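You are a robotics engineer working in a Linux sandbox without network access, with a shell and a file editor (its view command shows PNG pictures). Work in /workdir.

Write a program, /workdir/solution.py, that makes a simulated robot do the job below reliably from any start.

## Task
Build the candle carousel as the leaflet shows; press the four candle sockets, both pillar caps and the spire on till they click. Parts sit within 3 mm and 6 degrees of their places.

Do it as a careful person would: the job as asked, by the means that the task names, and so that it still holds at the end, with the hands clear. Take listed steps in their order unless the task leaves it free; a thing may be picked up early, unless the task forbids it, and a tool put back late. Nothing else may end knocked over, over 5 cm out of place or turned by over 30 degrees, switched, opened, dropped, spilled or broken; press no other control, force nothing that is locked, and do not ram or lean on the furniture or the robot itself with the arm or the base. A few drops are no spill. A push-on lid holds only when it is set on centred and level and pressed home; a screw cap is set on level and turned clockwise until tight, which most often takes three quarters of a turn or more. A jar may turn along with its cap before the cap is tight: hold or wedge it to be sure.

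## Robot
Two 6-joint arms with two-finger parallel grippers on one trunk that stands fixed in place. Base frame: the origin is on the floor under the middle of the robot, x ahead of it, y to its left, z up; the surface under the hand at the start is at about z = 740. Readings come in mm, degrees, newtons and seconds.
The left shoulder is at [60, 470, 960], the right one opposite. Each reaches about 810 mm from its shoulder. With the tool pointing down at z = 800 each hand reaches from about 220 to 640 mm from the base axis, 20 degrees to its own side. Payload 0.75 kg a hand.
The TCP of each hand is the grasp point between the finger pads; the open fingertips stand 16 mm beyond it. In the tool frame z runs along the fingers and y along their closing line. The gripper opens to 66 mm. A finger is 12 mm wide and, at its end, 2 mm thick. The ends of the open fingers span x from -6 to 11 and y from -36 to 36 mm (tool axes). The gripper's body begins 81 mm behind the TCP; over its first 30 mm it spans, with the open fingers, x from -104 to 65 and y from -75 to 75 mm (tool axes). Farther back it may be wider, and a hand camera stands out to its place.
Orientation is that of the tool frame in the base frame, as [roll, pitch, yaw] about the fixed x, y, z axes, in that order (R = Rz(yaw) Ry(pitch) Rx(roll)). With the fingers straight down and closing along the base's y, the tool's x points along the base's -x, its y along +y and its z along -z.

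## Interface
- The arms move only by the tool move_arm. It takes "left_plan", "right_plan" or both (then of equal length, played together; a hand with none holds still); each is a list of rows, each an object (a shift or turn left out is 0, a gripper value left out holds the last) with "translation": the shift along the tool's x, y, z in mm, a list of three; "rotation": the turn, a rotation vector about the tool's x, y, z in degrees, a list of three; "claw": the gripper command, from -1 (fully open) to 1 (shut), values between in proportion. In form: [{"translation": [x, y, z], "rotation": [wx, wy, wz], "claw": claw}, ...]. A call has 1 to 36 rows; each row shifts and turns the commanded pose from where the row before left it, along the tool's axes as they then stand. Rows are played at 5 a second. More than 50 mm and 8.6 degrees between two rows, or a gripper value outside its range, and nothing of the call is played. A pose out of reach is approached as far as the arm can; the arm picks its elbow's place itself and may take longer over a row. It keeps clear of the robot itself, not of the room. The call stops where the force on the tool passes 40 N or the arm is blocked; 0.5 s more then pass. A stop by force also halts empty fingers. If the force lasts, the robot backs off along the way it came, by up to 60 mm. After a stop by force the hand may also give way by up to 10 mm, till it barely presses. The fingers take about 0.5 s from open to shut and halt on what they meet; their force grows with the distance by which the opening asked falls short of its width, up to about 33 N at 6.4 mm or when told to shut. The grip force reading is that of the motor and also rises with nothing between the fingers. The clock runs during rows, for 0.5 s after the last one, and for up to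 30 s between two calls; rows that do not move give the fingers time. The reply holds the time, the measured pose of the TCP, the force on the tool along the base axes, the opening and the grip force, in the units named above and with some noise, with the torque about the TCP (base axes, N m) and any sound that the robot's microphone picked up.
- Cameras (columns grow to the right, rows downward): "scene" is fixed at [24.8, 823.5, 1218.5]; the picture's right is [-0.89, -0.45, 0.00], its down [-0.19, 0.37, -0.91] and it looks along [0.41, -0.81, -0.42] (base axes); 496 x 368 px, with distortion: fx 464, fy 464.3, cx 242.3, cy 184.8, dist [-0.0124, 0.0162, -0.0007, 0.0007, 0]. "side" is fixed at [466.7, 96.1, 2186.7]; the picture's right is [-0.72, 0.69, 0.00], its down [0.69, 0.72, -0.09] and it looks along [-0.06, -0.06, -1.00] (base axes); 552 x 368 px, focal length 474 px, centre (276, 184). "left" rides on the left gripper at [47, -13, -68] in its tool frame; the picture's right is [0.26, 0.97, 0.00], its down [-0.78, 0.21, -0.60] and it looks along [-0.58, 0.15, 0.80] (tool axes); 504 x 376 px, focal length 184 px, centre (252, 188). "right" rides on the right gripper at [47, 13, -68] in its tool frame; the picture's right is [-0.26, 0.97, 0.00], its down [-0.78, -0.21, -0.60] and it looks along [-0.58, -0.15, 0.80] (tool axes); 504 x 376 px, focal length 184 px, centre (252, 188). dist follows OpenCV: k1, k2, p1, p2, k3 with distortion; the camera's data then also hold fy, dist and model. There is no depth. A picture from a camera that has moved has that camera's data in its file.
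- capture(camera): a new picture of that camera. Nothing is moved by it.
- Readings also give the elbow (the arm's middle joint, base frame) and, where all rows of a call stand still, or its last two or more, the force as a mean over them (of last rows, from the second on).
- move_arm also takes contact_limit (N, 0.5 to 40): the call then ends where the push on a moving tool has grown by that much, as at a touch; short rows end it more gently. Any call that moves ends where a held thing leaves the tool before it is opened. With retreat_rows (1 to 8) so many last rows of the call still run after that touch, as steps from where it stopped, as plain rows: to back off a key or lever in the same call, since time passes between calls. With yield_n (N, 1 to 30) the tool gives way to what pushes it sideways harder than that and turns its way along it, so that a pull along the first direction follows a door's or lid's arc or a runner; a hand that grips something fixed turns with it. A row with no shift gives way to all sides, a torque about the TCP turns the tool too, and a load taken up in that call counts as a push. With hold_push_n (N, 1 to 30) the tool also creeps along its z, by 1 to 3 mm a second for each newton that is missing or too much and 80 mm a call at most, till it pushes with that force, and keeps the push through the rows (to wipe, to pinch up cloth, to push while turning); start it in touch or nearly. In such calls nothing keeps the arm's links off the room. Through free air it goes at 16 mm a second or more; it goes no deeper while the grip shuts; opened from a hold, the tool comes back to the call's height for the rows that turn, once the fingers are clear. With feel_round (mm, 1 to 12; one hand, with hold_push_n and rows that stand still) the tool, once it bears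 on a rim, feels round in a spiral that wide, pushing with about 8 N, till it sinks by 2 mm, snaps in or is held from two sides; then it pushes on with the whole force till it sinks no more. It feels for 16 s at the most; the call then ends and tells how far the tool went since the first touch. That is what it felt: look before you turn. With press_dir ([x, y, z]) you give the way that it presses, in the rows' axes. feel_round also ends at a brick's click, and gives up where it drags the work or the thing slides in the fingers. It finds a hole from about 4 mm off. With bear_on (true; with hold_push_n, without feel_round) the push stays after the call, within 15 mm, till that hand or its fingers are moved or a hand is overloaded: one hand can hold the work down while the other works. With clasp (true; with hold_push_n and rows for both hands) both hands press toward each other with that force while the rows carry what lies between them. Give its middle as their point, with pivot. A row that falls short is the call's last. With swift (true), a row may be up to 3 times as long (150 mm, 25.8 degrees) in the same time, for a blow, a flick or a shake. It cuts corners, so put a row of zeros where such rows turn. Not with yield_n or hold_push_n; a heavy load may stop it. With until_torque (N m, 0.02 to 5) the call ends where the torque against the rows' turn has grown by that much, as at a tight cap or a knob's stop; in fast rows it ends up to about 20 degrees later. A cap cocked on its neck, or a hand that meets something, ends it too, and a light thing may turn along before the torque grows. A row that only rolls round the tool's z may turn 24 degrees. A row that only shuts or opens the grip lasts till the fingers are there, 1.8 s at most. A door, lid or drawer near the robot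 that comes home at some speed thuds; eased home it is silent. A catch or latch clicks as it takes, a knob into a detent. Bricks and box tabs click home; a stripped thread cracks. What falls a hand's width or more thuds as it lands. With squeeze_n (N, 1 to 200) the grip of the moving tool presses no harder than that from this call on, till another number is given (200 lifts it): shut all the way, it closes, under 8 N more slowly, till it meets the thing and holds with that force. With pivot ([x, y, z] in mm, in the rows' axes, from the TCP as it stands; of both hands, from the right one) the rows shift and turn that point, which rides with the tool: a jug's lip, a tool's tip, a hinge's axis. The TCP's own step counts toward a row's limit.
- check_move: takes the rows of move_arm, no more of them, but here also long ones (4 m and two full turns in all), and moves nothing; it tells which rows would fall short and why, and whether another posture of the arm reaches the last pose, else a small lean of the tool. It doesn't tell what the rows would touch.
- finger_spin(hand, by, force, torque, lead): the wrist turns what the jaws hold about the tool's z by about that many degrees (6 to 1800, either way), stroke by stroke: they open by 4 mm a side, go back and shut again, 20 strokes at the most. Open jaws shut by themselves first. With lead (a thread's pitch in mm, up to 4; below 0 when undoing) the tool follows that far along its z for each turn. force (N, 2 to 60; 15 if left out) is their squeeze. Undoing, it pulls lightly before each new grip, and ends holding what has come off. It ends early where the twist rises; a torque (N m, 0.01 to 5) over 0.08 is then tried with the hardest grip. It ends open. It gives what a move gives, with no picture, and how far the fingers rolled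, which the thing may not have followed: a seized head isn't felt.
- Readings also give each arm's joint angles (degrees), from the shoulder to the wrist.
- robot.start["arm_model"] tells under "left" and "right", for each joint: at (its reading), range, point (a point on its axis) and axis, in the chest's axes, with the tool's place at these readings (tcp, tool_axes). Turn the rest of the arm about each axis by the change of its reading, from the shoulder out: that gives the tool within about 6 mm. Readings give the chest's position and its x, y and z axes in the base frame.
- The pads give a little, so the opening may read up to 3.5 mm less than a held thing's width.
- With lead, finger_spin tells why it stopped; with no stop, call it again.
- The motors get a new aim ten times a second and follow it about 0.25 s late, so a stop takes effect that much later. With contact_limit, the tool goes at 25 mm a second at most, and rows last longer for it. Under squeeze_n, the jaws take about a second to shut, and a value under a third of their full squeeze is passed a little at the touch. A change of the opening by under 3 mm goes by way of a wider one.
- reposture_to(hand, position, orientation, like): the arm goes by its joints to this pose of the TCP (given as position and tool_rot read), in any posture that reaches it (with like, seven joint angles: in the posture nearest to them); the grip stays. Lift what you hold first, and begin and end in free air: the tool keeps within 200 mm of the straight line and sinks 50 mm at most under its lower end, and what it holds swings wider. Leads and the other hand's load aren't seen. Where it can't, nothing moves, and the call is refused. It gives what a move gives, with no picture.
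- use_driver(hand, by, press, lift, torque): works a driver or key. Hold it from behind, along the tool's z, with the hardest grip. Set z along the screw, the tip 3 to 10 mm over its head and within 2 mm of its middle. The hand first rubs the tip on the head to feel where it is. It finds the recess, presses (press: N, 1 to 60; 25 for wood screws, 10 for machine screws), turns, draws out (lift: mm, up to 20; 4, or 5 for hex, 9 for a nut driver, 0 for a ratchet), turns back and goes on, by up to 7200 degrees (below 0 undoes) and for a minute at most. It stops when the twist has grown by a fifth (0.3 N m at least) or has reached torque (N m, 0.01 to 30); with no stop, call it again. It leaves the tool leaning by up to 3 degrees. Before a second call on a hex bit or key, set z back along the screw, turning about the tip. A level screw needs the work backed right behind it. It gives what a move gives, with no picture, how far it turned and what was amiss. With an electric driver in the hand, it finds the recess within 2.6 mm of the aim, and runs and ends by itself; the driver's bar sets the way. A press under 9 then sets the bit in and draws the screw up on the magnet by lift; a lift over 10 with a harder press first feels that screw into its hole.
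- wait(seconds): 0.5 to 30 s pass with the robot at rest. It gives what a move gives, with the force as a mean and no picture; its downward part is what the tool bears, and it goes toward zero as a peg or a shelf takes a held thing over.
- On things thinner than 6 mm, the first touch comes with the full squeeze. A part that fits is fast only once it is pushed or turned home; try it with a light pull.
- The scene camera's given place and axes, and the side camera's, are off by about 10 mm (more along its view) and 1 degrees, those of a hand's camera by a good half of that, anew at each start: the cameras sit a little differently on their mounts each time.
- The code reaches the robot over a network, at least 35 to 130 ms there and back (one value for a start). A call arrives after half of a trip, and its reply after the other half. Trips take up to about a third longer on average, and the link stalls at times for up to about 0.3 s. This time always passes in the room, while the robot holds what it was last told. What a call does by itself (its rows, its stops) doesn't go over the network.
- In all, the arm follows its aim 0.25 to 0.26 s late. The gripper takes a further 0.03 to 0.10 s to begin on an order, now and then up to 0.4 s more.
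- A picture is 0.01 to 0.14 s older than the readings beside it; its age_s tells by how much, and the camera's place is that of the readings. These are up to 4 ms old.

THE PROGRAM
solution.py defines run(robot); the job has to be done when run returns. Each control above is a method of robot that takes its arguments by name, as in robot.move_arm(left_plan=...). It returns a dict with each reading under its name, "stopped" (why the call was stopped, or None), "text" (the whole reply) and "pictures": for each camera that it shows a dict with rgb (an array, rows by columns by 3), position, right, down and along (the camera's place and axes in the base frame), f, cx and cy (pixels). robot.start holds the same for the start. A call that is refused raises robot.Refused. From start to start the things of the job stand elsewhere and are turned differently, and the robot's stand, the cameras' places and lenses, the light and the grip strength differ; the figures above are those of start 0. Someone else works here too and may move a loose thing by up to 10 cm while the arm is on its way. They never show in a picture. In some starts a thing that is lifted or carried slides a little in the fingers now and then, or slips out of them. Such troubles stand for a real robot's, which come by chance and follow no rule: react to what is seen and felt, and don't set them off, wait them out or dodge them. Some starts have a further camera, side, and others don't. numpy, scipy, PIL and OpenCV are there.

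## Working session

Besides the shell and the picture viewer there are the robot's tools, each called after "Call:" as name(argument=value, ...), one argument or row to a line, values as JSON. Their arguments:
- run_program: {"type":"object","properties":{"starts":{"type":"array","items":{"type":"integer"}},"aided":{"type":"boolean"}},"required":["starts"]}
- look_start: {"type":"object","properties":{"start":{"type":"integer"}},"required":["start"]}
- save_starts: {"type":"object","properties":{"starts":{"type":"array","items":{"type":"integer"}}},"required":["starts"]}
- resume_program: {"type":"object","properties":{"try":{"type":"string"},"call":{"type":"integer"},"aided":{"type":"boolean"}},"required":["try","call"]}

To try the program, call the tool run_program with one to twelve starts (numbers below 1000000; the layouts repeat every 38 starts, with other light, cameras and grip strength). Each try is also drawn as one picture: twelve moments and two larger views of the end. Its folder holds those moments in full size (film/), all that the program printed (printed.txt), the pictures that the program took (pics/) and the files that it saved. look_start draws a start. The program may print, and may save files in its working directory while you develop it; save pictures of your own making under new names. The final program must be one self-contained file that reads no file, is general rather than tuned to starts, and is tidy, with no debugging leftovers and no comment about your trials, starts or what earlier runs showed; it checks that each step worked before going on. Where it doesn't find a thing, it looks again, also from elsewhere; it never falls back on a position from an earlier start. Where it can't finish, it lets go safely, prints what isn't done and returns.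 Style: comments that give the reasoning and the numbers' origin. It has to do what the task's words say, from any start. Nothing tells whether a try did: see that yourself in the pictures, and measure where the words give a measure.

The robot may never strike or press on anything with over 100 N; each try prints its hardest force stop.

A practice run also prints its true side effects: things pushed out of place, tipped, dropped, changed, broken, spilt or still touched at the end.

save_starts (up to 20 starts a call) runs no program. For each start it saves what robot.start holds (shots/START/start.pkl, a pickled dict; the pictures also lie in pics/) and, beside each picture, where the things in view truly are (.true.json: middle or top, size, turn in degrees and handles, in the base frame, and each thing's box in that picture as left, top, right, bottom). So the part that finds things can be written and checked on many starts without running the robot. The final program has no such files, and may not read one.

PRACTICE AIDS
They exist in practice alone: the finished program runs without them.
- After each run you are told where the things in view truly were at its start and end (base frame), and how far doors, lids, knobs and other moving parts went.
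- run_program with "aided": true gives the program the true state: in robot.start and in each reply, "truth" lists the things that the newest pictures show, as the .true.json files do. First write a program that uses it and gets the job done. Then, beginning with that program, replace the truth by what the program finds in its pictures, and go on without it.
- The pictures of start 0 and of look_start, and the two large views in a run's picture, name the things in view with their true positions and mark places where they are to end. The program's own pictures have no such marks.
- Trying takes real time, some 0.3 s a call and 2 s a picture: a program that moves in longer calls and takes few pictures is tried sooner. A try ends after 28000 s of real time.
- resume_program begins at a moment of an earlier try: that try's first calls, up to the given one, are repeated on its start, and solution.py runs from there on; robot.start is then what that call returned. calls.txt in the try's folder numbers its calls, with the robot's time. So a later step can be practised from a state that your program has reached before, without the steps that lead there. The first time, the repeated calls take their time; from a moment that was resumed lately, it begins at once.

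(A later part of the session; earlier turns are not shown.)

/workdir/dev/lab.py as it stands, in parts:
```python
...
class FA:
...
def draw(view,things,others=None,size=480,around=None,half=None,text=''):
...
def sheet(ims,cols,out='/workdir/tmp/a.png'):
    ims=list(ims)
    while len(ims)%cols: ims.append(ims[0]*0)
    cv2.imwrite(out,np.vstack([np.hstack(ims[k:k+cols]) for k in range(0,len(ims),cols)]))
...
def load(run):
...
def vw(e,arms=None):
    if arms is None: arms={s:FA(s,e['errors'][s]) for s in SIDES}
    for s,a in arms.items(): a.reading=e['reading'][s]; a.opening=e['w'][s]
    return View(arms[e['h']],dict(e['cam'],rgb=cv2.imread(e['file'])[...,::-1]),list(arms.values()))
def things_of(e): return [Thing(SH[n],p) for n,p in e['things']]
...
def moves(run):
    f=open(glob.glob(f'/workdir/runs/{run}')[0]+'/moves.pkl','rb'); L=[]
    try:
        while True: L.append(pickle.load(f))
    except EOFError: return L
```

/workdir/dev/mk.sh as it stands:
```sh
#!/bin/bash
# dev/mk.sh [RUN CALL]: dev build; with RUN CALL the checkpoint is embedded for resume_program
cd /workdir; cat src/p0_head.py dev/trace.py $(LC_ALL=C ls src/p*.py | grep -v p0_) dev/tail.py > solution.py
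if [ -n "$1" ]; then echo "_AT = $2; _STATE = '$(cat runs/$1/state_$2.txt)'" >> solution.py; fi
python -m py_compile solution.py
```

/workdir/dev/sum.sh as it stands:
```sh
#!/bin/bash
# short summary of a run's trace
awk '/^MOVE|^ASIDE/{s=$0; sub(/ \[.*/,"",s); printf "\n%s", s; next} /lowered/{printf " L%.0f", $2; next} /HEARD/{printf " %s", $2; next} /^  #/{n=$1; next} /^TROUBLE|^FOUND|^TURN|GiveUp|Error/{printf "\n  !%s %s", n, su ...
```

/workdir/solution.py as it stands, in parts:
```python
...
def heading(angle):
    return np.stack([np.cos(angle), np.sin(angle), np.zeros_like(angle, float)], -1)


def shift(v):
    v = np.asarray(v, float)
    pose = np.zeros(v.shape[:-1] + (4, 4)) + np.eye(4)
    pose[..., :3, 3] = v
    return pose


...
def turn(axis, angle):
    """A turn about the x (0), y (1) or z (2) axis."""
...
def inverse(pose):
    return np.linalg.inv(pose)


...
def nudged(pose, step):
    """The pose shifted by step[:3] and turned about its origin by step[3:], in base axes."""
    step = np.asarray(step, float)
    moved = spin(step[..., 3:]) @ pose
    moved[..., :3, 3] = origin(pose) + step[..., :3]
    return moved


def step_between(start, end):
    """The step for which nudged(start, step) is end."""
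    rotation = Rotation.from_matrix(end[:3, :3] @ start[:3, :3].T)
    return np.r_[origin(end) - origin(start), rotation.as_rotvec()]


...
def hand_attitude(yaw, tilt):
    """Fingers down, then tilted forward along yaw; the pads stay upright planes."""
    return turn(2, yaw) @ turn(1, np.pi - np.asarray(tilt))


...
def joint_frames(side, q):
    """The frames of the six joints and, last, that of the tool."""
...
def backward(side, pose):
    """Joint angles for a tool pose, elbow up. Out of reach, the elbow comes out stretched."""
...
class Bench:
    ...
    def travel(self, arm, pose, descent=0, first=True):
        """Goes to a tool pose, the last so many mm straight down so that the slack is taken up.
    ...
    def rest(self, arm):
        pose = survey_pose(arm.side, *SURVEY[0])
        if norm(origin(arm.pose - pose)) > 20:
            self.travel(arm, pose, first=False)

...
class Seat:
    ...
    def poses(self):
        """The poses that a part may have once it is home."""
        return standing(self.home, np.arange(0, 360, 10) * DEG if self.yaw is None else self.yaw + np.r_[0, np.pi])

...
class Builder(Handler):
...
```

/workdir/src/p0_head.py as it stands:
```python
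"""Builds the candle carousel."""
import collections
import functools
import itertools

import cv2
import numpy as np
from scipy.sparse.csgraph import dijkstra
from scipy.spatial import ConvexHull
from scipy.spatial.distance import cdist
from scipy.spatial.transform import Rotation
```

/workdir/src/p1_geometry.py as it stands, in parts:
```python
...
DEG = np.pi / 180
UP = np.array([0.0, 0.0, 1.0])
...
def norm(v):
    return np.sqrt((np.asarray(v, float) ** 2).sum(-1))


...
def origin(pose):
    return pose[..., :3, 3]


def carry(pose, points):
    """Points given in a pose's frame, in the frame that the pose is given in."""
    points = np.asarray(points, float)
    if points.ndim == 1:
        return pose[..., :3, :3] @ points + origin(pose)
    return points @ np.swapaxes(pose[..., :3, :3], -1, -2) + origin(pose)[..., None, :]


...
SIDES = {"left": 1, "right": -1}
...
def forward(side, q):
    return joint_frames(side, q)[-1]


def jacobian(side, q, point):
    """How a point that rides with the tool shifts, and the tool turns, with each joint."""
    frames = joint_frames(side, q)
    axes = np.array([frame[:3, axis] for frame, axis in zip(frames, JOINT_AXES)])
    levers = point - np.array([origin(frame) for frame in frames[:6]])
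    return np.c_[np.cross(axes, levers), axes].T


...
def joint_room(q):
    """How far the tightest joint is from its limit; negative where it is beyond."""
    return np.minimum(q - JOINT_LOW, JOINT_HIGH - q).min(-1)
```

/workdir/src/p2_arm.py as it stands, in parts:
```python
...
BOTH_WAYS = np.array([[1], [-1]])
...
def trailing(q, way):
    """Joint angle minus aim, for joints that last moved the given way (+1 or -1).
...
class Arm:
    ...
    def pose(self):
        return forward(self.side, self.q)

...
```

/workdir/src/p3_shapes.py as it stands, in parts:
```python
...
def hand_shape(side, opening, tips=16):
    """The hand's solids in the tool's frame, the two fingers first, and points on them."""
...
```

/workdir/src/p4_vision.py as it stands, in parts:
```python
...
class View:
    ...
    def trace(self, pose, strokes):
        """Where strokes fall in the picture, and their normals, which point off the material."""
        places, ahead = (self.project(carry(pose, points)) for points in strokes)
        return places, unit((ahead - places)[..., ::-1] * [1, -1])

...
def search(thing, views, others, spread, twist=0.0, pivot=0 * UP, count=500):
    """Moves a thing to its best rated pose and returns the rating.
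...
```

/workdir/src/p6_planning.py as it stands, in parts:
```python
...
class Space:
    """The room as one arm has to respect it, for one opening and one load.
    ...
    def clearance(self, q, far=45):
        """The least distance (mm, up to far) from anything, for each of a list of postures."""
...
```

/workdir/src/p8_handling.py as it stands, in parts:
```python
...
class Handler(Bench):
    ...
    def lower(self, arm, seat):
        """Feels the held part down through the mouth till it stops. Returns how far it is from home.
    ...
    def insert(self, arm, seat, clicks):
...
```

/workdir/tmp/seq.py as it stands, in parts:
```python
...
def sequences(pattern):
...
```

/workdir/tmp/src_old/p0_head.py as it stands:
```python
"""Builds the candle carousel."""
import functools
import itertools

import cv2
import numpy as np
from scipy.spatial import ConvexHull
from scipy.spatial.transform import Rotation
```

```bash
cd /workdir && cat > tmp/t6.py <<'EOF'
import sys,re,numpy as np
# per lower(): path of (radial, tangential, z) relative to the mouth
run,name=sys.argv[1:3]; on=False; rows=[]
v=lambda s:np.array(s.split(),float)
for l in open(f'/workdir/runs/{run}/trace.txt'):
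    B=re.findall(r'\[([-\d. ]+)\]',l)
    if l.startswith('MOVE'):
        on=name in l; m=v(B[-1]); r=m[:2]-[60,470 if ' left ' in l else -470]; r/=np.hypot(*r); R=np.array([r,[-r[1],r[0]]])
        if on: print(l[:50],'r',round(np.hypot(*(m[:2]-[60,470 if ' left ' in l else -470]))))
    if not on: continue
    if 'gauge' in l: rows=[]; g=l.split('lean')[1].split()[0]
    if 'inch' in l: rows.append((v(B[0]),v(B[2])))
    if 'lowered' in l:
        z=v(B[0])[2]; out=[]
        for w,ms in rows[::-1]:
            out.append('%.1f,%.1f@%.1f'%(*(R@-ms[:2]),z)); z-=w[2]-ms[2]
        print('  lean',g,' '.join(out[::-1][-12:][:9]))
EOF
python tmp/t6.py 014_start12 fan;python tmp/t6.py 014_start12 socket; python tmp/t6.py 014_start12 cross; dev/sum.sh 014_start7 | cut -c1-110
```

```text
MOVE fan left cost 1.07 grasp 2 [572.8 369.8 739.4 r 586
  lean 0.28 1.0,-0.1@4.6 -0.9,-0.2@-0.9 -0.4,-0.8@-2.8 0.0,-0.1@-2.9 0.8,-0.1@-3.0 1.4,-0.1@-3.1
  lean 0.21 -1.3,0.2@5.2 -0.1,-0.0@5.6 -0.6,-0.2@-0.7 -0.5,-0.1@-2.4 1.4,-0.0@-2.6 2.5,0.0@-2.6 3.2,-0.0@-2.6
  lean 0.62 0.3,-0.7@8.5 0.3,0.0@8.1 -0.3,0.3@5.8 0.0,0.2@7.9 0.5,0.2@5.7 -0.1,-0.1@-1.8 0.4,-0.1@-1.9 0.6,-0.1@-1.9 3.0,0.2@-2.1
  lean 0.43 -0.8,1.6@6.2 -0.1,1.5@5.1 -0.1,-0.9@5.1 -0.4,-0.9@5.1 -0.2,0.7@6.0 1.8,-0.6@4.5 -0.1,-0.4@-1.7 -0.1,-0.0@-1.6 0.2,-0.0@-1.5
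  lean 0.27 -0.3,-0.3@8.8 -0.1,-0.2@6.3 0.1,-0.3@2.0 -0.3,-0.4@-2.0 0.9,0.7@-2.2 1.5,0.6@-2.3 2.3,0.5@-2.2
  lean 0.97 1.2,-0.1@-4.1 0.6,-0.1@-10.0 0.3,0.3@-15.4 0.8,0.7@-18.9 0.7,0.4@-24.1 -0.2,0.1@-29.6 0.5,0.1@-33.6 0.5,0.2@-38.0 -0.1,0.2@-41.4
MOVE candle socket left cost 2.84 grasp 3 [332.5 1 r 663
  lean 0.52 0.6,-0.4@3.2 0.6,-0.1@6.4 1.2,-0.0@6.5 -0.6,0.3@1.5 -1.0,1.1@2.0 1.2,-1.0@1.1 1.4,-0.6@-1.9 1.5,-0.6@-2.4 1.9,-0.6@-4.9
MOVE candle socket left cost 1.95 grasp 1 [331.2 2 r 593
  lean 0.20 -0.8,0.1@7.0 0.1,-0.1@7.3 -0.1,-0.1@2.5 -0.3,-0.3@0.6 0.3,0.0@-0.6 0.3,-0.3@-2.3 0.4,-0.1@-3.1 0.4,-0.1@-3.8
MOVE candle socket left cost 2.17 grasp 1 [330.5 3 r 584
  lean 0.46 -1.9,3.1@6.1 0.4,2.3@7.7 0.8,-1.4@7.6 -1.0,-1.8@5.6 -0.5,-0.2@6.1 -0.3,0.9@1.0 0.3,0.1@-0.0 2.1,0.0@-0.3 2.4,-0.0@-0.5
  lean 1.08 -0.6,-0.5@7.5 0.4,0.0@7.6 0.6,1.1@4.1 0.1,1.0@1.1 1.1,0.7@0.9 1.5,0.7@0.9
  lean 0.86 -0.4,-1.5@7.4 -0.3,0.3@7.3 0.5,-0.3@4.0 1.3,-0.6@1.5 2.8,-0.6@1.2 3.2,-0.7@1.3
  lean 0.20 -0.8,2.0@5.9 1.1,1.1@7.4 1.0,-1.0@7.3 -0.0,-1.1@7.0 -0.1,0.4@7.0 1.3,0.3@4.2 -0.4,-1.2@0.2 -0.6,-1.1@-0.2 0.6,-1.4@-0.9
MOVE candle socket left cost 1.81 grasp 0 [329.4 3 r 504
  lean 0.86 -0.2,-1.0@6.2 -0.4,0.1@6.0 0.3,0.2@3.5 0.7,0.3@-0.3 0.7,0.1@-2.1 1.0,0.4@-2.6 0.9,0.3@-3.8 1.1,0.2@-4.7
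MOVE cross bar right cost 2.74 grasp 1 [387.9 -357 r 587
  lean 0.99 -0.3,-0.8@4.7 -0.3,0.6@4.2 0.1,-1.2@4.8 -0.1,-0.1@5.0 0.6,0.3@2.3 0.3,0.1@-1.3 0.7,0.1@-2.1 1.9,0.1@-1.8
  lean 1.70 0.2,1.4@6.8 0.2,-1.2@7.1 0.7,0.5@7.5 0.0,0.5@4.4 -0.6,0.0@4.3 0.1,-0.0@3.1 -0.1,-0.3@-0.8 1.0,-0.4@-1.5 1.4,-0.4@-1.5
  lean 0.30 -0.3,0.0@0.8 -0.5,0.8@-3.2 -0.1,0.4@-4.4 -0.4,-0.6@-8.9 0.2,0.1@-12.6 -0.7,-0.3@-18.9 -0.2,-0.2@-22.9 -0.6,-0.3@-27.9 -0.1,-0.4@-29.0
  lean 0.39 0.2,0.2@2.0 0.2,0.5@-1.1 1.3,0.6@-1.6 1.9,0.6@-4.2 1.6,0.4@-8.4 1.6,0.5@-11.3 3.3,-0.2@-11.5

ASIDE tree L-1
ASIDE spire L1
ASIDE pillar cap L1 L5
  !#33 TROUBLE the base is not where it was t 327.30 L6
MOVE candle socket left cost 3.14 grasp 3 L4 snap #53 [-0.2 -0.2 1.0] 4.32 t 469.30  z [750.0, 776.0] tilt 0
MOVE candle socket left cost 2.13 grasp 1 L-0 snap L8 #66 [-0.6 0.4 0.0] 0.08 t 548.20  z [750.0, 776.0] tilt 
MOVE candle socket left cost 1.75 grasp 1 L2 snap #75 [-0.3 0.1 0.4] 0.62 t 609.50  z [750.0, 776.0] tilt 0
MOVE candle socket left cost 1.59 grasp 1 L4 snap #84 [0.1 -0.0 0.6] 2.48 t 674.50  z [750.0, 778.0] tilt 3
MOVE bush right cost 1.62 grasp 2 L10 #93 [0.2 -0.3 3.7] 0.44 t 736.40  z [748.0, 768.0] tilt 0
MOVE turntable right cost 0.80 grasp 3 L11 #102 [1.2 1.0 5.3] 0.51 t 799.00  z [757.0, 948.0] tilt 0
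MOVE tree left cost 3.99 grasp 4 L1 L9 #113 [-0.1 -0.2 -1.9] 1.12 t 890.60  z [774.0, 826.0] tilt 0
MOVE tree right cost 3.41 grasp 4 L8 #120 [-0.4 0.2 0.3] 0.79 t 957.80  z [774.0, 826.0] tilt 0
MOVE tree right cost 4.11 grasp 5 L11 #127 [1.6 0.9 0.9] 1.59 t 1021.80  z [774.0, 826.0] tilt 0
MOVE pillar right cost 3.49 grasp 5 L13 #136 [0.1 -0.1 3.1] 0.28 t 1090.20  z [745.0, 893.0] tilt 0
MOVE pillar right cost 0.85 grasp 2 L2 L1 L12 #151 [-0.7 -0.9 1.5] 0.21 t 1178.70  z [745.0, 893.0] tilt 0
MOVE candle left cost 1.28 grasp 1 L3 L15 #162 [-0.2 1.1 -1.3] 2.60 t 1259.00  z [761.0, 835.0] tilt 2
MOVE candle right cost 3.69 grasp 4 L-5 L15 #173 [0.9 0.1 -0.4] 2.56 t 1343.00  z [761.0, 835.0] tilt 2
MOVE candle left cost 1.86 grasp 2 L16 #180 [0.6 -1.0 -1.3] 0.96 t 1408.50  z [761.0, 834.0] tilt 0
MOVE candle left cost 2.76 grasp 3 L15 #189 [0.1 -0.2 -0.6] 0.58 t 1474.60  z [761.0, 834.0] tilt 1
MOVE candle left cost 1.28 grasp 1 L3 L16 #204 [-0.7 0.9 -2.0] 2.15 t 1555.80  z [761.0, 835.0] tilt 2
MOVE cross bar right cost 3.36 grasp 4 L37 L19 #220 [-0.4 1.9 0.6] 1.76 t 1648.80  z [875.0, 885.0] tilt 0
MOVE pillar cap right cost 1.66 grasp 1 L1 L-1 L-2 L-4
  !#237 TROUBLE the pillar cap does not go in t 1746.70 snap L6 #244 [0.4 -0.1 3.7] 2.20 t 1784.40 
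MOVE pillar cap left cost 1.08 grasp 1 snap L11 #253 [0.6 -1.1 2.3] 0.06 t 1849.00 
MOVE fan left cost 0.90 grasp 2 L42 #262 [0.5 -0.6 -1.4] 0.32 t 1926.80  z [908.0, 940.0] tilt 0
MOVE spire right cost 2.32 grasp 3 L3 snap pop #275 [-0.8 2.5 2.0] 0.15 t 2001.40 
```

```bash
cd /workdir && tail -32 runs/014_start7/trace.txt | cut -c1-150; cat > dev/show.py <<'EOF'
"""show.py RUN NAME HALF pics... : crops around the held (or the named, nearest to the gripper) thing with the model drawn"""
import sys; sys.path.insert(0,'/workdir/dev')
from lab import *
L=load(sys.argv[1]); name=sys.argv[2]; half=float(sys.argv[3]); ims=[]; N=[int(n) for n in sys.argv[4:]]
for n in N:
    e=L[n]; v=vw(e); T=things_of(e); tips=[origin(forward(s,e['reading'][s]+e['errors'][s][:6])) for s in SIDES]
    t=min([t for t in T if name in t.shape.name],key=lambda t:min(norm(t.middle-p) for p in tips))
    c=carry(t.pose,float(os.environ.get('Z',0))*UP)
    ims.append(draw(v,[] if os.environ.get('BARE') else [t]+[o for o in T if o is not t and norm((o.middle-c)[:2])<90],T,size=int(os.environ.get('S',320)),around=c,half=half*v.focal/norm(c-origin(v.pose)),text='%d %s'%(n,e['h'])))
sheet(ims,min(len(N),int(os.environ.get('C',4))))
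EOF
BARE=1 python dev/show.py 014_start7 spire 30 268 269 270 271 272 273 274 275
```

```text
   fit base [-0.1 0.6 0.1 -0.0 -0.0 1.0] [87.9]
   fit spire [-0.0 -0.2 -0.4 0.0 1.9 1.5] turntable [0.4 -0.4 -0.0 -0.2 -0.0 1.5] [88.5 75.5]
   gauge 0.42 off [-1.5 -0.9 13.9] lean 2.18 [np.float64(0.6)]
  #272 right
  #273 left
   fit base [-1.1 1.6 1.6 0.0 0.1 -0.0] [83.7]
   fit spire [0.5 -0.2 -0.2 1.7 -1.2 -1.2] turntable [0.4 -0.3 -0.0 0.0 0.1 -1.6] [91.8 76.2]
   gauge 0.48 off [0.3 -0.6 12.7] lean 0.65 [np.float64(0.6)]
    inch right want [-0.3 0.6 0.0] step [-3.1 2.7 -0.1] miss [2.0 -0.7 2.7]
    inch right want [2.0 -0.7 2.7] step [2.9 -1.4 5.0] miss [2.1 0.0 0.1]
    inch right want [2.1 0.0 0.1] step [2.1 -0.0 0.2] miss [0.0 -0.1 -1.7]
    inch right want [0.0 -0.1 -1.7] step [-0.6 -1.1 -2.4] miss [-1.3 0.3 -2.0]
    inch right want [-1.3 0.3 -2.0] step [-2.9 1.6 0.0] miss [-0.6 -0.1 0.1]
    inch right want [-0.6 -0.1 -2.5] step [-0.5 -0.1 -1.7] miss [0.6 0.5 1.8]
    inch right want [0.6 0.5 -0.7] step [1.5 1.7 3.1] miss [0.3 -0.0 -4.2]
    inch right want [0.3 -0.0 -6.7] step [-0.5 -1.3 -6.8] miss [0.5 -0.0 -1.3]
    inch right want [0.5 -0.0 -3.8] step [0.3 -0.2 -2.5] miss [-0.0 -0.6 -3.6]
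    inch right want [-0.0 -0.6 -6.1] step [1.5 -1.2 -2.5] miss [-1.3 -1.5 -6.0]
  lowered 2.88 of 9 [1.3 1.5 -2.9] False
  press 5 [458.6 29.8 947.7] False
  press 9 [458.0 28.3 947.8] False
  HEARD snap
  press 13 [455.8 24.8 937.7] True
  HEARD pop
  #274 right
  #275 left
   fit base [1.8 -1.9 -2.0 -0.0 -0.0 -0.0] [83.3]
   fit spire [-0.5 -0.4 2.1 1.2 0.6 -1.9] turntable [-0.5 0.4 -0.5 1.0 -0.2 -9.3] [83.1 71.8]
   gauge 0.52 off [-0.8 2.5 2.0] lean 0.15 [np.float64(0.5)]
PLACED spire [-0.8 2.5 2.0] 0.15 t 2001.40 
  travel left [380.0 470.0 1000.0] gap 45.00 miss [-0.7 2.4 -4.1 -0.3 -0.2 0.1] t 2006.00
  travel right [380.0 -470.0 1000.0] gap 11.55 miss [2.5 0.6 -2.0 0.1 0.2 -0.1] t 2012.40
```

View /workdir/tmp/a.png

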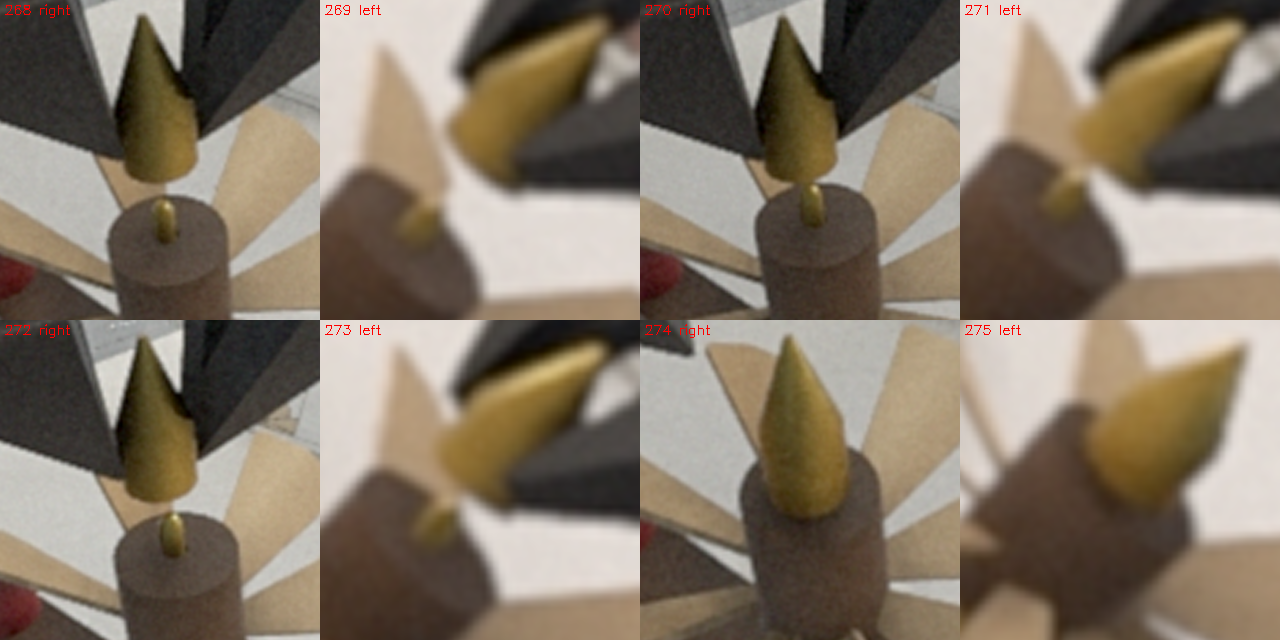

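```bash
cd /workdir && S=260 C=6 python dev/show.py 014_start3 spire 30 227 228 230 231 233 234; cp tmp/a.png tmp/b1.png;  S=260 C=6 python dev/show.py 014_start7 cap 30 226 227 228 229 236 237; cp tmp/a.png tmp/b2.png; grep -n -A40 "MOVE fan" runs/014_start12/trace.txt | grep -E "#|lowered|fit fan" | cut -c1-130| head -12; python -c "
import cv2,numpy as np
cv2.imwrite('tmp/a.png',np.vstack([cv2.imread('tmp/b%d.png'%k) for k in (1,2)]))"
```

```text
1456-  #264 left
1458-   fit fan [0.1 0.0 0.1 -0.0 0.1 -0.1] [90.9]
1460-  #265 left
1462-   fit fan [0.1 -0.1 -0.1 -0.0 -0.0 -0.0] [88.8]
1469-  #266 right
1470-  #267 left
1471-  #268 right
1473-   fit fan [-1.1 1.3 2.0 -0.6 -0.3 0.1] turntable [-0.1 1.2 1.5 0.1 -1.9 3.4] [79.1 78.6]
1475-  #269 left
1476-  #270 right
1478-   fit fan [-0.5 0.5 1.3 -0.1 -0.9 -0.0] turntable [0.0 -0.3 -0.5 0.1 0.2 -1.8] [78.9 80.1]
1485-  #271 left
```

View /workdir/tmp/a.png

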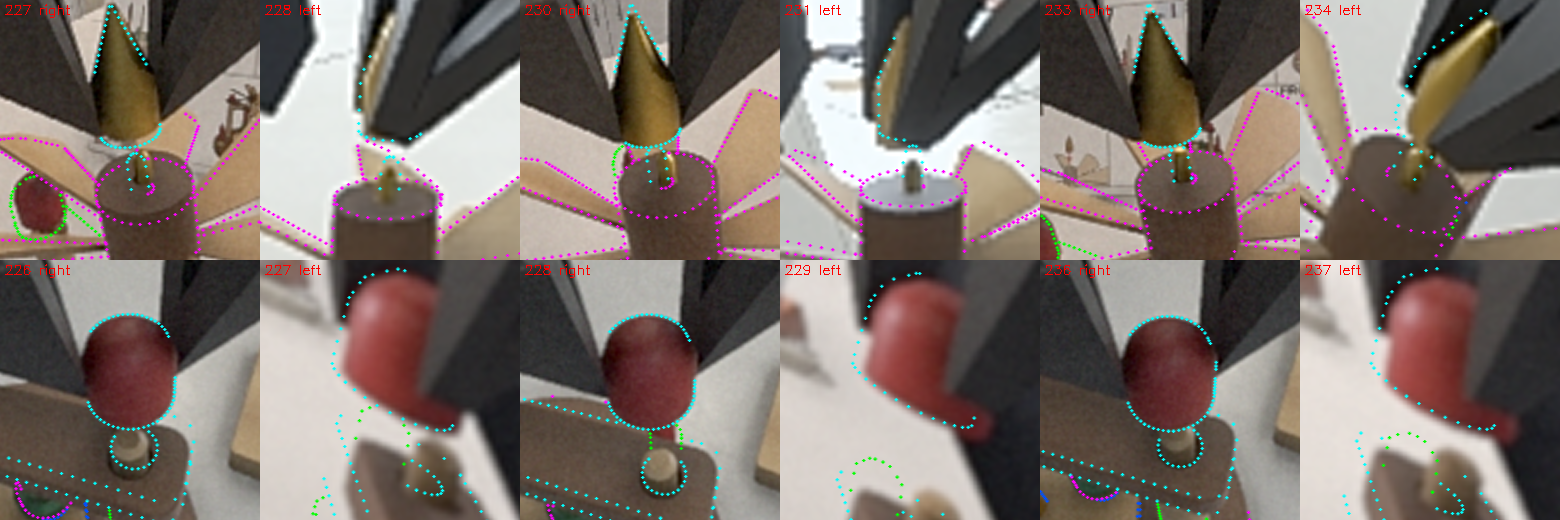

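```bash
cd /workdir && cat > tmp/t7.py <<'EOF'
from seq import *
from scipy.optimize import least_squares
np.set_printoptions(precision=2)
S=sequences('014_*')
F=[s[0] for s in S if abs(s[0]['reading']-s[0]['aims'][-1]-trailing(s[0]['reading'],s[0]['way'])).max()<1.1*DEG and joint_room(s[0]['reading'])>3*DEG and s[0]['by2']=='travel']
Q=np.array([f['reading'] for f in F]); W=np.array([f['way'] for f in F]); Y=np.array([f['reading']-f['aims'][-1] for f in F])/DEG
def feats(Q):
    T=forward('left',Q*[0,1,1,1,1,1]); return np.stack([1+0*Q[...,1],np.sin(Q[...,1]+.2),np.sin(Q[...,1]+Q[...,2]),T[...,0,2]],-1)
X=feats(Q); print(len(F), 'of', len([s for s in S if s[0]['by2']=='travel']),X.mean(0),X.std(0))
for j in range(6):
    A=np.c_[X,-X*W[:,j:j+1]]
    R=least_squares(lambda b:np.r_[A@b-Y[:,j],.3*b],np.zeros(8),loss='soft_l1',f_scale=.15)
    old=Y[:,j]-np.array([trailing(q,w)[j] for q,w in zip(Q,W)])/DEG
    print(j,R.x[:4],R.x[4:],'new %.2f old %.2f'%(1.48*np.median(abs(A@R.x-Y[:,j])),1.48*np.median(abs(old))))
S=[s[:9] for s in S if len(s)>2 and abs(s[0]['reading']-s[0]['aims'][-1]-trailing(s[0]['reading'],s[0]['way'])).max()<.9*DEG and joint_room(s[0]['reading'])>3*DEG and s[:9][-1]['t']-s[0]['t']<30]
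def test(width,creep,learn,shift_other,first=1):
    E=[]
    for s in S:
        f=s[0]; q=f['reading']; w=width(q)*DEG; c=f['reading']-f['aims'][-1]+first*w*f['way']; sl=np.array([c-w,c+w])
        J=jacobian('left',q*[0,1,1,1,1,1],origin(forward('left',q*[0,1,1,1,1,1]))-30*UP)[:3]
        for m in s[1:]:
            lo,hi=sl+m['aims'][-1]-m['before'][1]
            p=np.clip(creep*(lo+hi)/2*min((m['t']-f['t'])/1.2,3),lo,hi); f=m
            dq=m['reading']-m['before'][1]; E.append(np.r_[J@(dq-p),(dq-p)/DEG])
            lag=m['reading']-m['aims'][-1]; moved=(dq*BOTH_WAYS>.06*DEG+creep*w)|((sl-lag)*BOTH_WAYS>0)
            d=np.where(moved,lag-sl,0)*learn; sl=sl+d+shift_other*d[::-1]
    E=np.array(E); return np.percentile(abs(E),75,axis=0)
w0=lambda q:np.diff(trailing(q,BOTH_WAYS),axis=0)[0]/2/DEG
w1=lambda q:np.array([.14,feats(q)@[.31,.64,-.3,.64],.45,.15,.22,.15])
w2=lambda q:np.array([.14,w0(q)[1],.45,.15,.22,.15])
cr=np.array([.2,.02,.25,.05,.3,.3])
for n,a in dict(now=(w0,0,1,0),w1=(w1,0,1,0),w2=(w2,0,1,0),creep=(w2,cr,1,0),half=(w2,cr,.6,0),both=(w2,cr,.6,1),b5=(w2,cr,.6,.5),cr5=(w2,cr/2,.6,.5),b4=(w2,cr,.4,.5),f=(w2,cr,.6,.5,1.3),w1b=(w1,cr,.6,.5)).items(): print(n,test(*a))
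EOF
cd tmp && python t7.py
```

```text
559 of 634 [1.   0.56 0.9  0.18] [0.   0.26 0.12 0.25]
0 [-0.13  0.06  0.1   0.03] [ 0.04 -0.12  0.2  -0.1 ] new 0.14 old 0.16
1 [-0.16  0.86  0.78  0.14] [0.32 0.41 0.16 0.16] new 0.23 old 0.29
2 [ 0.41 -0.09  0.02  0.01] [ 0.74 -0.22 -0.3  -0.02] new 0.34 old 0.37
3 [-0.06  0.04  0.02 -0.14] [ 0.55  0.1  -0.46  0.13] new 0.23 old 0.28
4 [-0.18 -0.09  0.31  0.39] [ 0.36  0.08 -0.22 -0.04] new 0.31 old 0.38
5 [-0.02  0.    0.01  0.11] [ 0.56  0.08 -0.41 -0.13] new 0.28 old 0.29
now [1.14 1.02 1.37 0.11 0.09 0.25 0.08 0.18 0.18]
w1 [0.98 0.83 1.38 0.09 0.09 0.25 0.08 0.14 0.13]
w2 [0.98 0.83 1.37 0.09 0.09 0.25 0.08 0.14 0.13]
creep [0.92 0.81 1.23 0.09 0.07 0.23 0.08 0.14 0.12]
half [0.91 0.78 1.21 0.09 0.07 0.23 0.08 0.14 0.13]
both [0.86 0.8  1.16 0.08 0.07 0.21 0.07 0.13 0.12]
b5 [0.87 0.79 1.14 0.08 0.07 0.21 0.07 0.13 0.12]
cr5 [0.89 0.79 1.16 0.08 0.08 0.22 0.07 0.13 0.12]
b4 [0.89 0.85 1.15 0.09 0.07 0.21 0.08 0.13 0.13]
f [1.18 0.9  2.11 0.1  0.15 0.24 0.08 0.13 0.13]
w1b [0.87 0.79 1.14 0.08 0.07 0.21 0.07 0.13 0.12]
```

```bash
cd /workdir && cat > tmp/t8.py <<'EOF'
from seq import *
np.set_printoptions(precision=2)
S=sequences('014_*')
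S=[s[:9] for s in S if len(s)>2 and abs(s[0]['reading']-s[0]['aims'][-1]-trailing(s[0]['reading'],s[0]['way'])).max()<.9*DEG and joint_room(s[0]['reading'])>3*DEG and s[:9][-1]['t']-s[0]['t']<30]
for j,th in ((0,.07),(1,.12),(2,.3),(4,.3)):
    D=[];P=[]
    for s in S:
        lag=np.array([m['reading']-m['aims'][-1] for m in s])/DEG; dq=np.array([m['reading']-m['before'][1] for m in s])/DEG; da=np.array([m['aims'][-1]-m['before'][0] for m in s])/DEG
        ok=lambda i: abs(dq[i-1,j])>th and da[i,j]*np.sign(dq[i-1,j])>th
        for i in range(2,len(s)):
            if ok(i):
                sg=np.sign(dq[i,j]); D.append([lag[i,j]-lag[i-1,j],sg,da[i,j],da[i-1,j],lag[i,4]-lag[i-1,4],lag[i,1]-lag[i-1,1],da[i,1]])
                if i+1<len(s) and ok(i+1): P.append([lag[i,j]-lag[i-1,j],lag[i+1,j]-lag[i,j]])
    D=np.array(D); print(j,len(D),'std',D[:,0].std(),'corr',np.corrcoef(D.T)[0,1:],'auto',len(P),len(P)>3 and np.corrcoef(np.array(P).T)[0,1])
# the waist when its aim hardly changes
D=np.array([[(m['aims'][-1]-m['before'][0])[0]/DEG,(m['reading']-m['before'][1])[0]/DEG,p['way'][0]] for s in S for p,m in zip(s[1:],s[2:])])
d=D[abs(D[:,0])<.02]; print(len(d),np.percentile(d[:,1]*d[:,2],[2,10,25,50,75,90,98]))
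d=np.array([(m['reading']-m['before'][1])/DEG*m['way'] for r in ('014_start12','014_start7') for m in moves(r) if m['by']=='set_opening' and m['by2']=='look_from']); print(np.percentile(d,[10,50,90],axis=0))
EOF
cd tmp && python t8.py
```

```text
0 31 std 0.0801883531466391 corr [ 0.44  0.44  0.43  0.17 -0.07 -0.  ] auto 1 False
1 45 std 0.18770411243791812 corr [ 0.28 -0.16  0.57  0.55  1.   -0.16] auto 9 -0.5970423523683092
2 42 std 0.28443252334142843 corr [ 0.19  0.09  0.5  -0.83 -0.46 -0.12] auto 6 -0.483740575197741
4 37 std 0.16699321692732508 corr [0.16 0.16 0.19 1.   0.02 0.05] auto 0 False
70 [-0.17 -0.09 -0.03 -0.    0.01  0.04  0.09]
[[-0.01 -0.    0.   -0.1  -0.1  -0.1 ]
 [ 0.01  0.02  0.04  0.02  0.03  0.  ]
 [ 0.07  0.1   0.2   0.38  0.23  0.44]]
```

```bash
cd /workdir
cat > tmp/t9.py <<'EOF'
from seq import *
np.set_printoptions(precision=1)
for d in sorted(glob.glob('/workdir/runs/'+sys.argv[1])):
    bad={}
    for m in moves(os.path.basename(d)):
        if m['by']!='follow': continue
        e=(m['reading']-m['aims'][-1]-trailing(m['reading'],m['way']))/DEG; s=m['side']
        b=(abs(e)>[1,2.5,2,1.7,1.7,1.7]).any()
        if b and not bad.get(s): print(d[-7:],m['t'],s[0],m['by2'],'err',e,'q',m['reading']/DEG,'lo',(m['aims'].min(0)/DEG)[2:].round(),'hi',(m['aims'].max(0)/DEG)[2:].round())
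        if not b and bad.get(s): print('   ok at',m['t'],s[0])
        bad[s]=b
EOF
cd tmp; python t9.py '014_*'; cd ..; grep -A22 -m1 STATION runs/014_start12/trace.txt | cut -c1-130 | tail -12; grep dragged runs/014*/trace.txt; grep -B8 -m1 TROUBLE runs/014_start3/trace.txt | cut -c1-130
```

```text
_start0 182.4 l draw_base err [ 1.1 -0.4 -0.2  0.7 -0.4 -0.1] q [-51.6  48.5  70.9   1.   48.7  -4.4] lo [60. -1. 49. -5.] hi [71.  1. 54. -0.]
   ok at 187.0 l
_start0 376.8 r travel err [ 4.  -1.4 -3.6  2.9  5.3 -1.8] q [ 92.1  43.   83.  -53.   79.  109.7] lo [ 60. -56.  73.  73.] hi [ 87. -23.  92. 112.]
start12 266.5 l draw_base err [ 1.5 -0.3 -0.5  0.2 -0.1  0. ] q [-53.5  46.3  77.6   3.9  32.2  -5.1] lo [51. -2. 32. -5.] hi [78.  4. 46.  9.]
   ok at 271.4 l
start12 1292.7 l travel err [ 0.   1.2 -2.1 -0.3  0.9  0.2] q [-48.2  51.7  50.3   8.   68.  -38. ] lo [ 40.  -1.  36. -38.] hi [115.   9.  81.   8.]
   ok at 1346.5 l
start20 236.9 l draw_base err [ 1.5  0.1 -0.4  0.5  0.4  0.2] q [-50.   51.8  65.2   0.5  53.4  -2.5] lo [65. -2. 47. -3.] hi [77.  0. 53.  5.]
   ok at 241.8 l
start20 488.5 r travel err [ -2.6 -12.7  18.5  -3.6   0.1   4.6] q [ 79.3  30.4 111.9 -81.9  44.6 114.5] lo [ 92. -85.  43. -23.] hi [112.  -5.  82. 120.]
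_start3 186.7 l draw_base err [ 1.4 -0.7  0.5  0.5 -0.7  0.3] q [-49.9  50.9  68.6   2.1  34.4  -2.7] lo [60. -0. 35. -3.] hi [68.  2. 38.  2.]
   ok at 191.5 l
_start3 750.0 l travel err [-0.3 -1.9 -1.1 -1.7  2.5  2.3] q [-79.4  37.1  85.6  37.8  47.8 -42.9] lo [ 85. -86.  45. -45.] hi [ 99.  40.  61. 149.]
   ok at 1165.0 l
_start3 1189.2 l rise err [ 0.1 -1.3 -2.2  1.1  2.5 -2.2] q [-31.3  61.4  33.3 -37.   75.7  81.8] lo [ 35. -39.  72.  84.] hi [ 35. -38.  74.  85.]
_start5 221.3 l draw_base err [ 1.6 -1.   0.7  0.7 -0.  -0. ] q [-52.1  51.1  67.7   7.8  35.2 -20.5] lo [ 59.  -1.  35. -21.] hi [67.  7. 37. -1.]
   ok at 226.5 l
_start5 410.5 l line_up err [ -0.1 -11.6   8.   -0.2  -3.6   0.4] q [-57.8  64.3  19.4  -0.2  82.9  -8.5] lo [ 10.  -0.  62. -12.] hi [40.  6. 87. -9.]
   ok at 413.1 l
_start5 426.1 l rise err [ 0.1 -3.2  5.4 -0.3 -1.8  0. ] q [-57.6  59.3  16.8  -0.7  91.1  -8.2] lo [11. -1. 91. -8.] hi [11. -1. 93. -8.]
_start7 399.2 l draw_base err [ 1.4 -0.5 -0.2  0.6  0.1 -0.2] q [-48.2  47.8  74.4   6.9  35.6 -13.2] lo [ 50.  -1.  35. -13.] hi [75.  6. 47.  4.]
   ok at 403.9 l
_start7 585.2 r travel err [ 0.1 -0.  -0.5 -1.8  0.1  1.6] q [ 43.2  36.6  90.2  57.   28.  -73.1] lo [  90.   59.   27. -106.] hi [104.  69.  45. -74.]
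   ok at 636.3 r
_start7 1760.2 r travel err [ 0.3 -1.1  2.  -0.4 -1.3  0.5] q [45.6 49.5 38.6  2.1 82.1 24.9] lo [28.  2. 83.  7.] hi [37.  5. 89. 25.]
   ok at 1784.4 r
    inch left want [-2.3 3.5 -7.0] step [0.8 6.6 2.1] miss [-1.0 -2.2 1.2]
    inch left want [-1.0 -2.2 1.2] step [-1.6 -4.3 0.9] miss [0.7 -1.4 1.5]
    inch left want [0.7 -1.4 -2.5] step [-0.3 -0.9 -11.8] miss [-0.7 0.0 -0.6]
    inch left want [-0.7 0.0 -3.1] step [-1.0 4.2 -0.7] miss [1.1 -1.3 2.5]
    inch left want [1.1 -1.3 -0.0] step [0.1 1.4 -4.4] miss [0.2 -0.8 1.2]
    inch left want [0.1 -0.4 -1.3] step [-0.9 1.0 -5.8] miss [-0.2 0.2 -0.9]
    inch left want [-0.1 -0.1 -3.4] step [0.2 -0.4 -5.9] miss [-0.6 0.5 -3.5]
    inch left want [-0.3 0.2 -6.0] step [-0.9 0.7 -4.5] miss [-1.5 1.0 -5.8]
  lowered 5.66 of 5 [1.9 -1.2 -5.7] False
  dragged [-1.2 -1.5 -2.1]
  viewpoint left 1.98 218.28 0.00
  travel left [329.0 10.9 885.3] gap 35.21 miss [1.0 0.4 0.1 -0.0 -0.4 -0.1] t 195.30
runs/014_start0/trace.txt:  dragged [-1.2 -1.5 -5.5]
runs/014_start12/trace.txt:  dragged [-1.2 -1.5 -2.1]
runs/014_start12/trace.txt:  dragged [-0.5 -0.1 -5.9]
runs/014_start20/trace.txt:  dragged [-0.9 1.7 -3.4]
runs/014_start3/trace.txt:  dragged [-0.8 -0.1 -5.2]
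runs/014_start5/trace.txt:  dragged [-12.7 -8.1 -6.4]
runs/014_start7/trace.txt:  dragged [0.2 0.9 -1.6]
runs/014_start7/trace.txt:  dragged [-2.4 0.1 -5.6]
   measure candle socket 0.47 [-0.2 -0.3 0.4]
   fit candle socket [-0.1 -0.3 0.6 0.9 -0.2 0.0] [87.9]
    inch right want [1.0 1.6 0.6] step [-1.1 4.2 5.2] miss [0.0 -0.6 -1.6]
    inch right want [0.0 -0.6 -1.6] step [-1.0 -0.5 -1.0] miss [-0.0 -0.7 -1.6]
    inch right want [-0.0 -0.7 -1.6] step [0.8 -0.8 -1.1] miss [-0.1 -1.2 -1.7]
    inch right want [-0.1 -1.2 -1.7] step [-1.3 -0.1 0.6] miss [-0.0 -1.1 -1.4]
    inch right want [-0.0 -1.1 -1.4] step [1.3 -0.8 0.9] miss [0.8 1.4 3.3]
  shut 23.40 [0.8 1.4 3.3] moved [-0.2 -0.5 -1.6]
TROUBLE the fingers missed the candle socket t 224.50
```

```bash
cd /workdir && cat > tmp/t10.py <<'EOF'
from seq import *
np.set_printoptions(precision=0)
def chain(s,q):
    f=joint_frames(s,q); P=[origin(f[0]),origin(f[2]),origin(f[3]),origin(f[-1])]
    return np.concatenate([np.linspace(a,b,11)[1:] for a,b in zip(P,P[1:])])
for run,T in (('014_start0',376.8),('014_start20',488.5),('014_start3',750.0)):
    last={}; allgaps=[]
    for m in moves(run):
        s=m['side']; o='left' if s=='right' else 'right'; last[s]=m['reading']
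        if o in last and m['t']<T+.01 and m['by']=='follow':
            D=[cdist(chain(s,a),chain(o,last[o])) for a in m['aims']]; g=np.array([d.min() for d in D]); allgaps.append(g.min())
        if abs(m['t']-T)<.01:
            print(run,len(m['aims']),'gap',g[::3],np.unravel_index(D[g.argmin()].argmin(),(30,30)),'tool miss',step_between(forward(s,m['reading']),forward(s,m['aims'][-1]))*[1,1,1,57,57,57],'other',origin(forward(o,last[o])))
            for a in m['aims'][::6]: print('   ',origin(forward(s,a)),a/DEG)
    print(np.sort(allgaps)[:12])
EOF
cd tmp; python t10.py; grep -h -i -m3 "check_move" ../runs/00*/solution.py | head -3;  grep -h -i -E "short|reach" ../runs/00*/printed.txt | cut -c1-400 | head -5
```

```text
014_start0 20 gap [136. 150. 172. 194. 132. 110. 108.] (np.int64(29), np.int64(28)) tool miss [ 35. -10. -24.   0.   0.   0.] other [342. -30. 791.]
    [ 156.   21. 1008.] [ 88.  30.  60. -23.  92.  73.]
    [151.   7. 931.] [ 94.  36.  71. -38.  89.  93.]
    [212. -15. 840.] [ 91.  43.  84. -54.  77. 111.]
    [235. -22. 821.] [ 88.  44.  87. -56.  73. 112.]
[108. 109. 111. 116. 121. 131. 136. 171. 171. 173. 174. 175.]
014_start20 38 gap [552. 530. 474. 406. 342. 291. 260. 216. 175. 162. 137. 129. 128.] (np.int64(29), np.int64(28)) tool miss [-11.  89. -21.   4.  -0.   3.] other [388.  93. 791.]
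    [ 390. -464.  996.] [  4.  -1. 104.  -5.  82. -23.]
    [ 415. -422.  962.] [ 18.   5. 105. -20.  75.   3.]
    [ 436. -327.  925.] [ 37.  13. 107. -40.  65.  38.]
    [ 410. -193.  887.] [ 57.  21. 110. -60.  55.  74.]
    [309. -63. 839.] [ 76.  29. 112. -79.  46. 109.]
    [268.  28. 810.] [ 82.  40.  97. -80.  45. 112.]
    [270.  44. 806.] [ 82.  43.  92. -78.  45. 110.]
[118. 120. 121. 121. 128. 129. 131. 132. 132. 134. 136. 137.]
014_start3 33 gap [589. 577. 565. 551. 553. 555. 534. 512. 481. 475. 475.] (np.int64(23), np.int64(0)) tool miss [ -0.  -1. -18.  -1.  -0.  -0.] other [ 379. -473. 1002.]
    [418.  86. 820.] [-28.  43.  97. -86.  58. 149.]
    [412.  89. 948.] [-28.  26.  99. -77.  61. 129.]
    [324.  61. 866.] [-45.  29.  94. -40.  56.  73.]
    [287.  37. 830.] [-62.  32.  89.  -1.  52.  16.]
    [256. -29. 848.] [-77.  35.  85.  33.  49. -35.]
    [246. -36. 813.] [-79.  39.  87.  40.  45. -45.]
[ 90.  94. 100. 101. 104. 105. 106. 106. 111. 115. 115. 116.]
    print(robot.check_move(left_plan=[dict(translation=[-400,0,0])])['text'])
left hand would fall short: row 1 (row 1: the arm is stretched; short by 149.0 mm and 0.0 degrees; no clear posture reaches the last pose from here)
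unreachable left [ 427.93219454   33.69243113 1030.        ]
unreachable right [ 327.33507777   25.23806868 1030.        ]
unreachable right [ 582.39509207 -123.75755239  980.        ]
unreachable right [ 582.39509207 -123.75755239  975.7536398 ]
```

```bash
cd /workdir && cat > dev/e4.py <<'EOF'

def run(robot):
    b = Builder(robot); L, R = b.arms
    b.rest(R); b.travel(L, shift([400, 40, 1000]) @ hand_attitude(-50 * DEG, 10 * DEG))
    rng = np.random.default_rng(int(abs(robot.start["left_position"][0]) * 10)); out = []
    def rows(poses):
        r = []
        for a, c in zip(poses, poses[1:]):
            s = step_between(np.eye(4), inverse(a) @ c); r.append({"translation": s[:3].tolist(), "rotation": (s[3:] / DEG).tolist()})
        return r
    def probe(a, c, kind):
        qa, qc = backward("right", a), backward("right", c)
        if min(joint_room(qa), joint_room(qc)) < 0: return 0
        P = list(forward("right", np.linspace(R.aim, qa, 4))) + list(nudged(a, np.linspace(0, 1, 31)[1:, None] * step_between(a, c)))
        t = time.time(); r = robot.check_move(right_plan=rows(P))
        out.append(dict(kind=kind, P=P, reply={k: v for k, v in r.items() if k not in ("pictures", "truth")}, left=L.aim, dt=time.time() - t)); return 1
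    n = 0
    while n < 70:
        att = hand_attitude(rng.uniform(-30, 130) * DEG, rng.uniform(-15, 60) * DEG) @ turn(0, rng.uniform(-.4, .4))
        c = origin(L.pose) + rng.uniform(-60, 60, 3); n += probe(shift(c + 300 * heading(rng.uniform(-160, -50) * DEG)) @ att, shift(c) @ att, "hand")
    b.rest(L); n = 0
    while n < 50:
        att = hand_attitude(rng.uniform(0, 150) * DEG, rng.uniform(-15, 60) * DEG) @ turn(0, rng.uniform(-.4, .4))
        c = np.array([60, rng.uniform(-200, 100), rng.uniform(780, 1050)]); n += probe(shift(c + [300, 0, 0]) @ att, shift(c) @ att, "trunk")
    pickle.dump(out, open("probes.pkl", "wb"))
EOF
dev/mk.sh; cat dev/e4.py >> solution.py
```

```text
(no output)
```

Call:
run_program(
  starts=[0],
  aided=true,
)

```text
start 0: the program ran to its end; ended at 28 s after 125 calls; force stops 0; side effects: none; picture: runs/015_start0/film.png
truly, at the start (base frame, mm): carousel base middle [442.0, 23.0, 749.0], turned 178.0 degrees; red candle middle [376.0, 363.0, 780.0], turned -100.0 degrees; red candle middle [366.0, 307.0, 780.0], turned -100.0 degrees; red candle middle [356.0, 252.0, 780.0], turned -100.0 degrees; red candle middle [345.0, 197.0, 780.0], turned -100.0 degrees; spindle bush middle [289.0, -295.0, 750.0], turned -174.0 degrees; turntable middle [548.0, -288.0, 844.0], turned -98.0 degrees; wooden tree middle [272.0, 48.0, 766.0], turned -56.0 degrees; wooden tree middle [460.0, -275.0, 766.0], turned -178.0 degrees; wooden tree middle [265.0, -202.0, 766.0], turned -96.0 degrees; pillar middle [567.0, -145.0, 818.0], turned -98.0 degrees; pillar middle [559.0, -199.0, 818.0], turned -98.0 degrees; cross bar middle [378.0, -256.0, 745.0], turned -62.0 degrees; carousel fan middle [538.0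, 360.0, 756.0], turned -136.0 degrees; candle socket middle [321.0, 373.0, 763.0], turned -100.0 degrees; candle socket middle [311.0, 318.0, 763.0], turned -100.0 degrees
truly, at the end (base frame, mm): carousel base middle [442.0, 23.0, 749.0], turned 178.0 degrees; red candle middle [376.0, 363.0, 780.0], turned -100.0 degrees; red candle middle [366.0, 307.0, 780.0], turned -100.0 degrees; red candle middle [356.0, 252.0, 780.0], turned -100.0 degrees; red candle middle [345.0, 197.0, 780.0], turned -100.0 degrees; spindle bush middle [289.0, -295.0, 750.0], turned -174.0 degrees; turntable middle [548.0, -288.0, 844.0], turned -98.0 degrees; wooden tree middle [272.0, 48.0, 766.0], turned -56.0 degrees; wooden tree middle [460.0, -275.0, 766.0], turned -178.0 degrees; wooden tree middle [265.0, -202.0, 766.0], turned -96.0 degrees; pillar middle [567.0, -145.0, 818.0], turned -98.0 degrees; pillar middle [559.0, -199.0, 818.0], turned -98.0 degrees; cross bar middle [378.0, -256.0, 745.0], turned -62.0 degrees; carousel fan middle [538.0, 360.0, 756.0], turned -136.0 degrees; candle socket middle [321.0, 373.0, 763.0], turned -100.0 degrees; candle socket middle [311.0, 318.0, 763.0], turned -100.0 degrees
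```

```bash
cd /workdir && cat > tmp/t11.py <<'EOF'
from seq import *
import re,collections
np.set_printoptions(precision=0)
O=pickle.load(open('/workdir/runs/015_start0/probes.pkl','rb'))
print({k:str(v)[:500] for k,v in O[0]['reply'].items()}, np.percentile([o['dt'] for o in O],[0,50,100]))
print(collections.Counter(re.sub(r'[\d.]+','N',re.search(r'\(row \d+: ([^;]*)',o['reply']['text']).group(1)) if '(row' in o['reply']['text'] else o['reply']['text'] for o in O))
R=[]
for o in O:
    m=re.search(r'\(row (\d+): ([^;]*)',o['reply']['text'])
    if not m: continue
    P=o['P'][int(m.group(1))]; 
    if o['kind']=='hand':
        l=FA('left'); l.reading=o['left']; R.append(Space('right',66,[],l).clearance(backward('right',P[None]),90)[0])
    else:
        pts=np.r_[carry(P,hand_shape('right',66)[1])]; print(m.group(1),pts[pts[:,0].argmin()],end=' ')
print(); print(np.sort(R))
EOF
cd tmp; python t11.py
```

```text
{'stopped': 'None', 'text': 'every row is in reach', 'every row is in reach': ''} [0. 0. 1.]
Counter({'every row is in reach': 65, 'the arm would meet the other arm': 44, "the arm would meet the robot's body": 10, 'joint N at its end (N is at the shoulder)': 1})
16 [ 137. -165.  881.] 18 [154. -42. 888.] 16 [ 125. -327. 1005.] 15 [ 142. -171.  896.] 20 [106. -32. 950.] 18 [ 119. -179.  929.] 15 [140.  -1. 891.] 14 [ 96. -90. 985.] 13 [  84. -108.  915.] 23 [ 82. -78. 975.] 17 [121.  22. 901.] 
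[-38. -33. -33. -33. -32. -31. -31. -31. -30. -30. -29. -28. -28. -27. -27. -26. -26. -26. -25. -25. -25. -25. -25. -24. -24. -24. -23. -23. -23. -23. -23. -22. -22. -22. -22. -22. -22. -21. -21.
 -20. -20. -19. -17. -12.]
```

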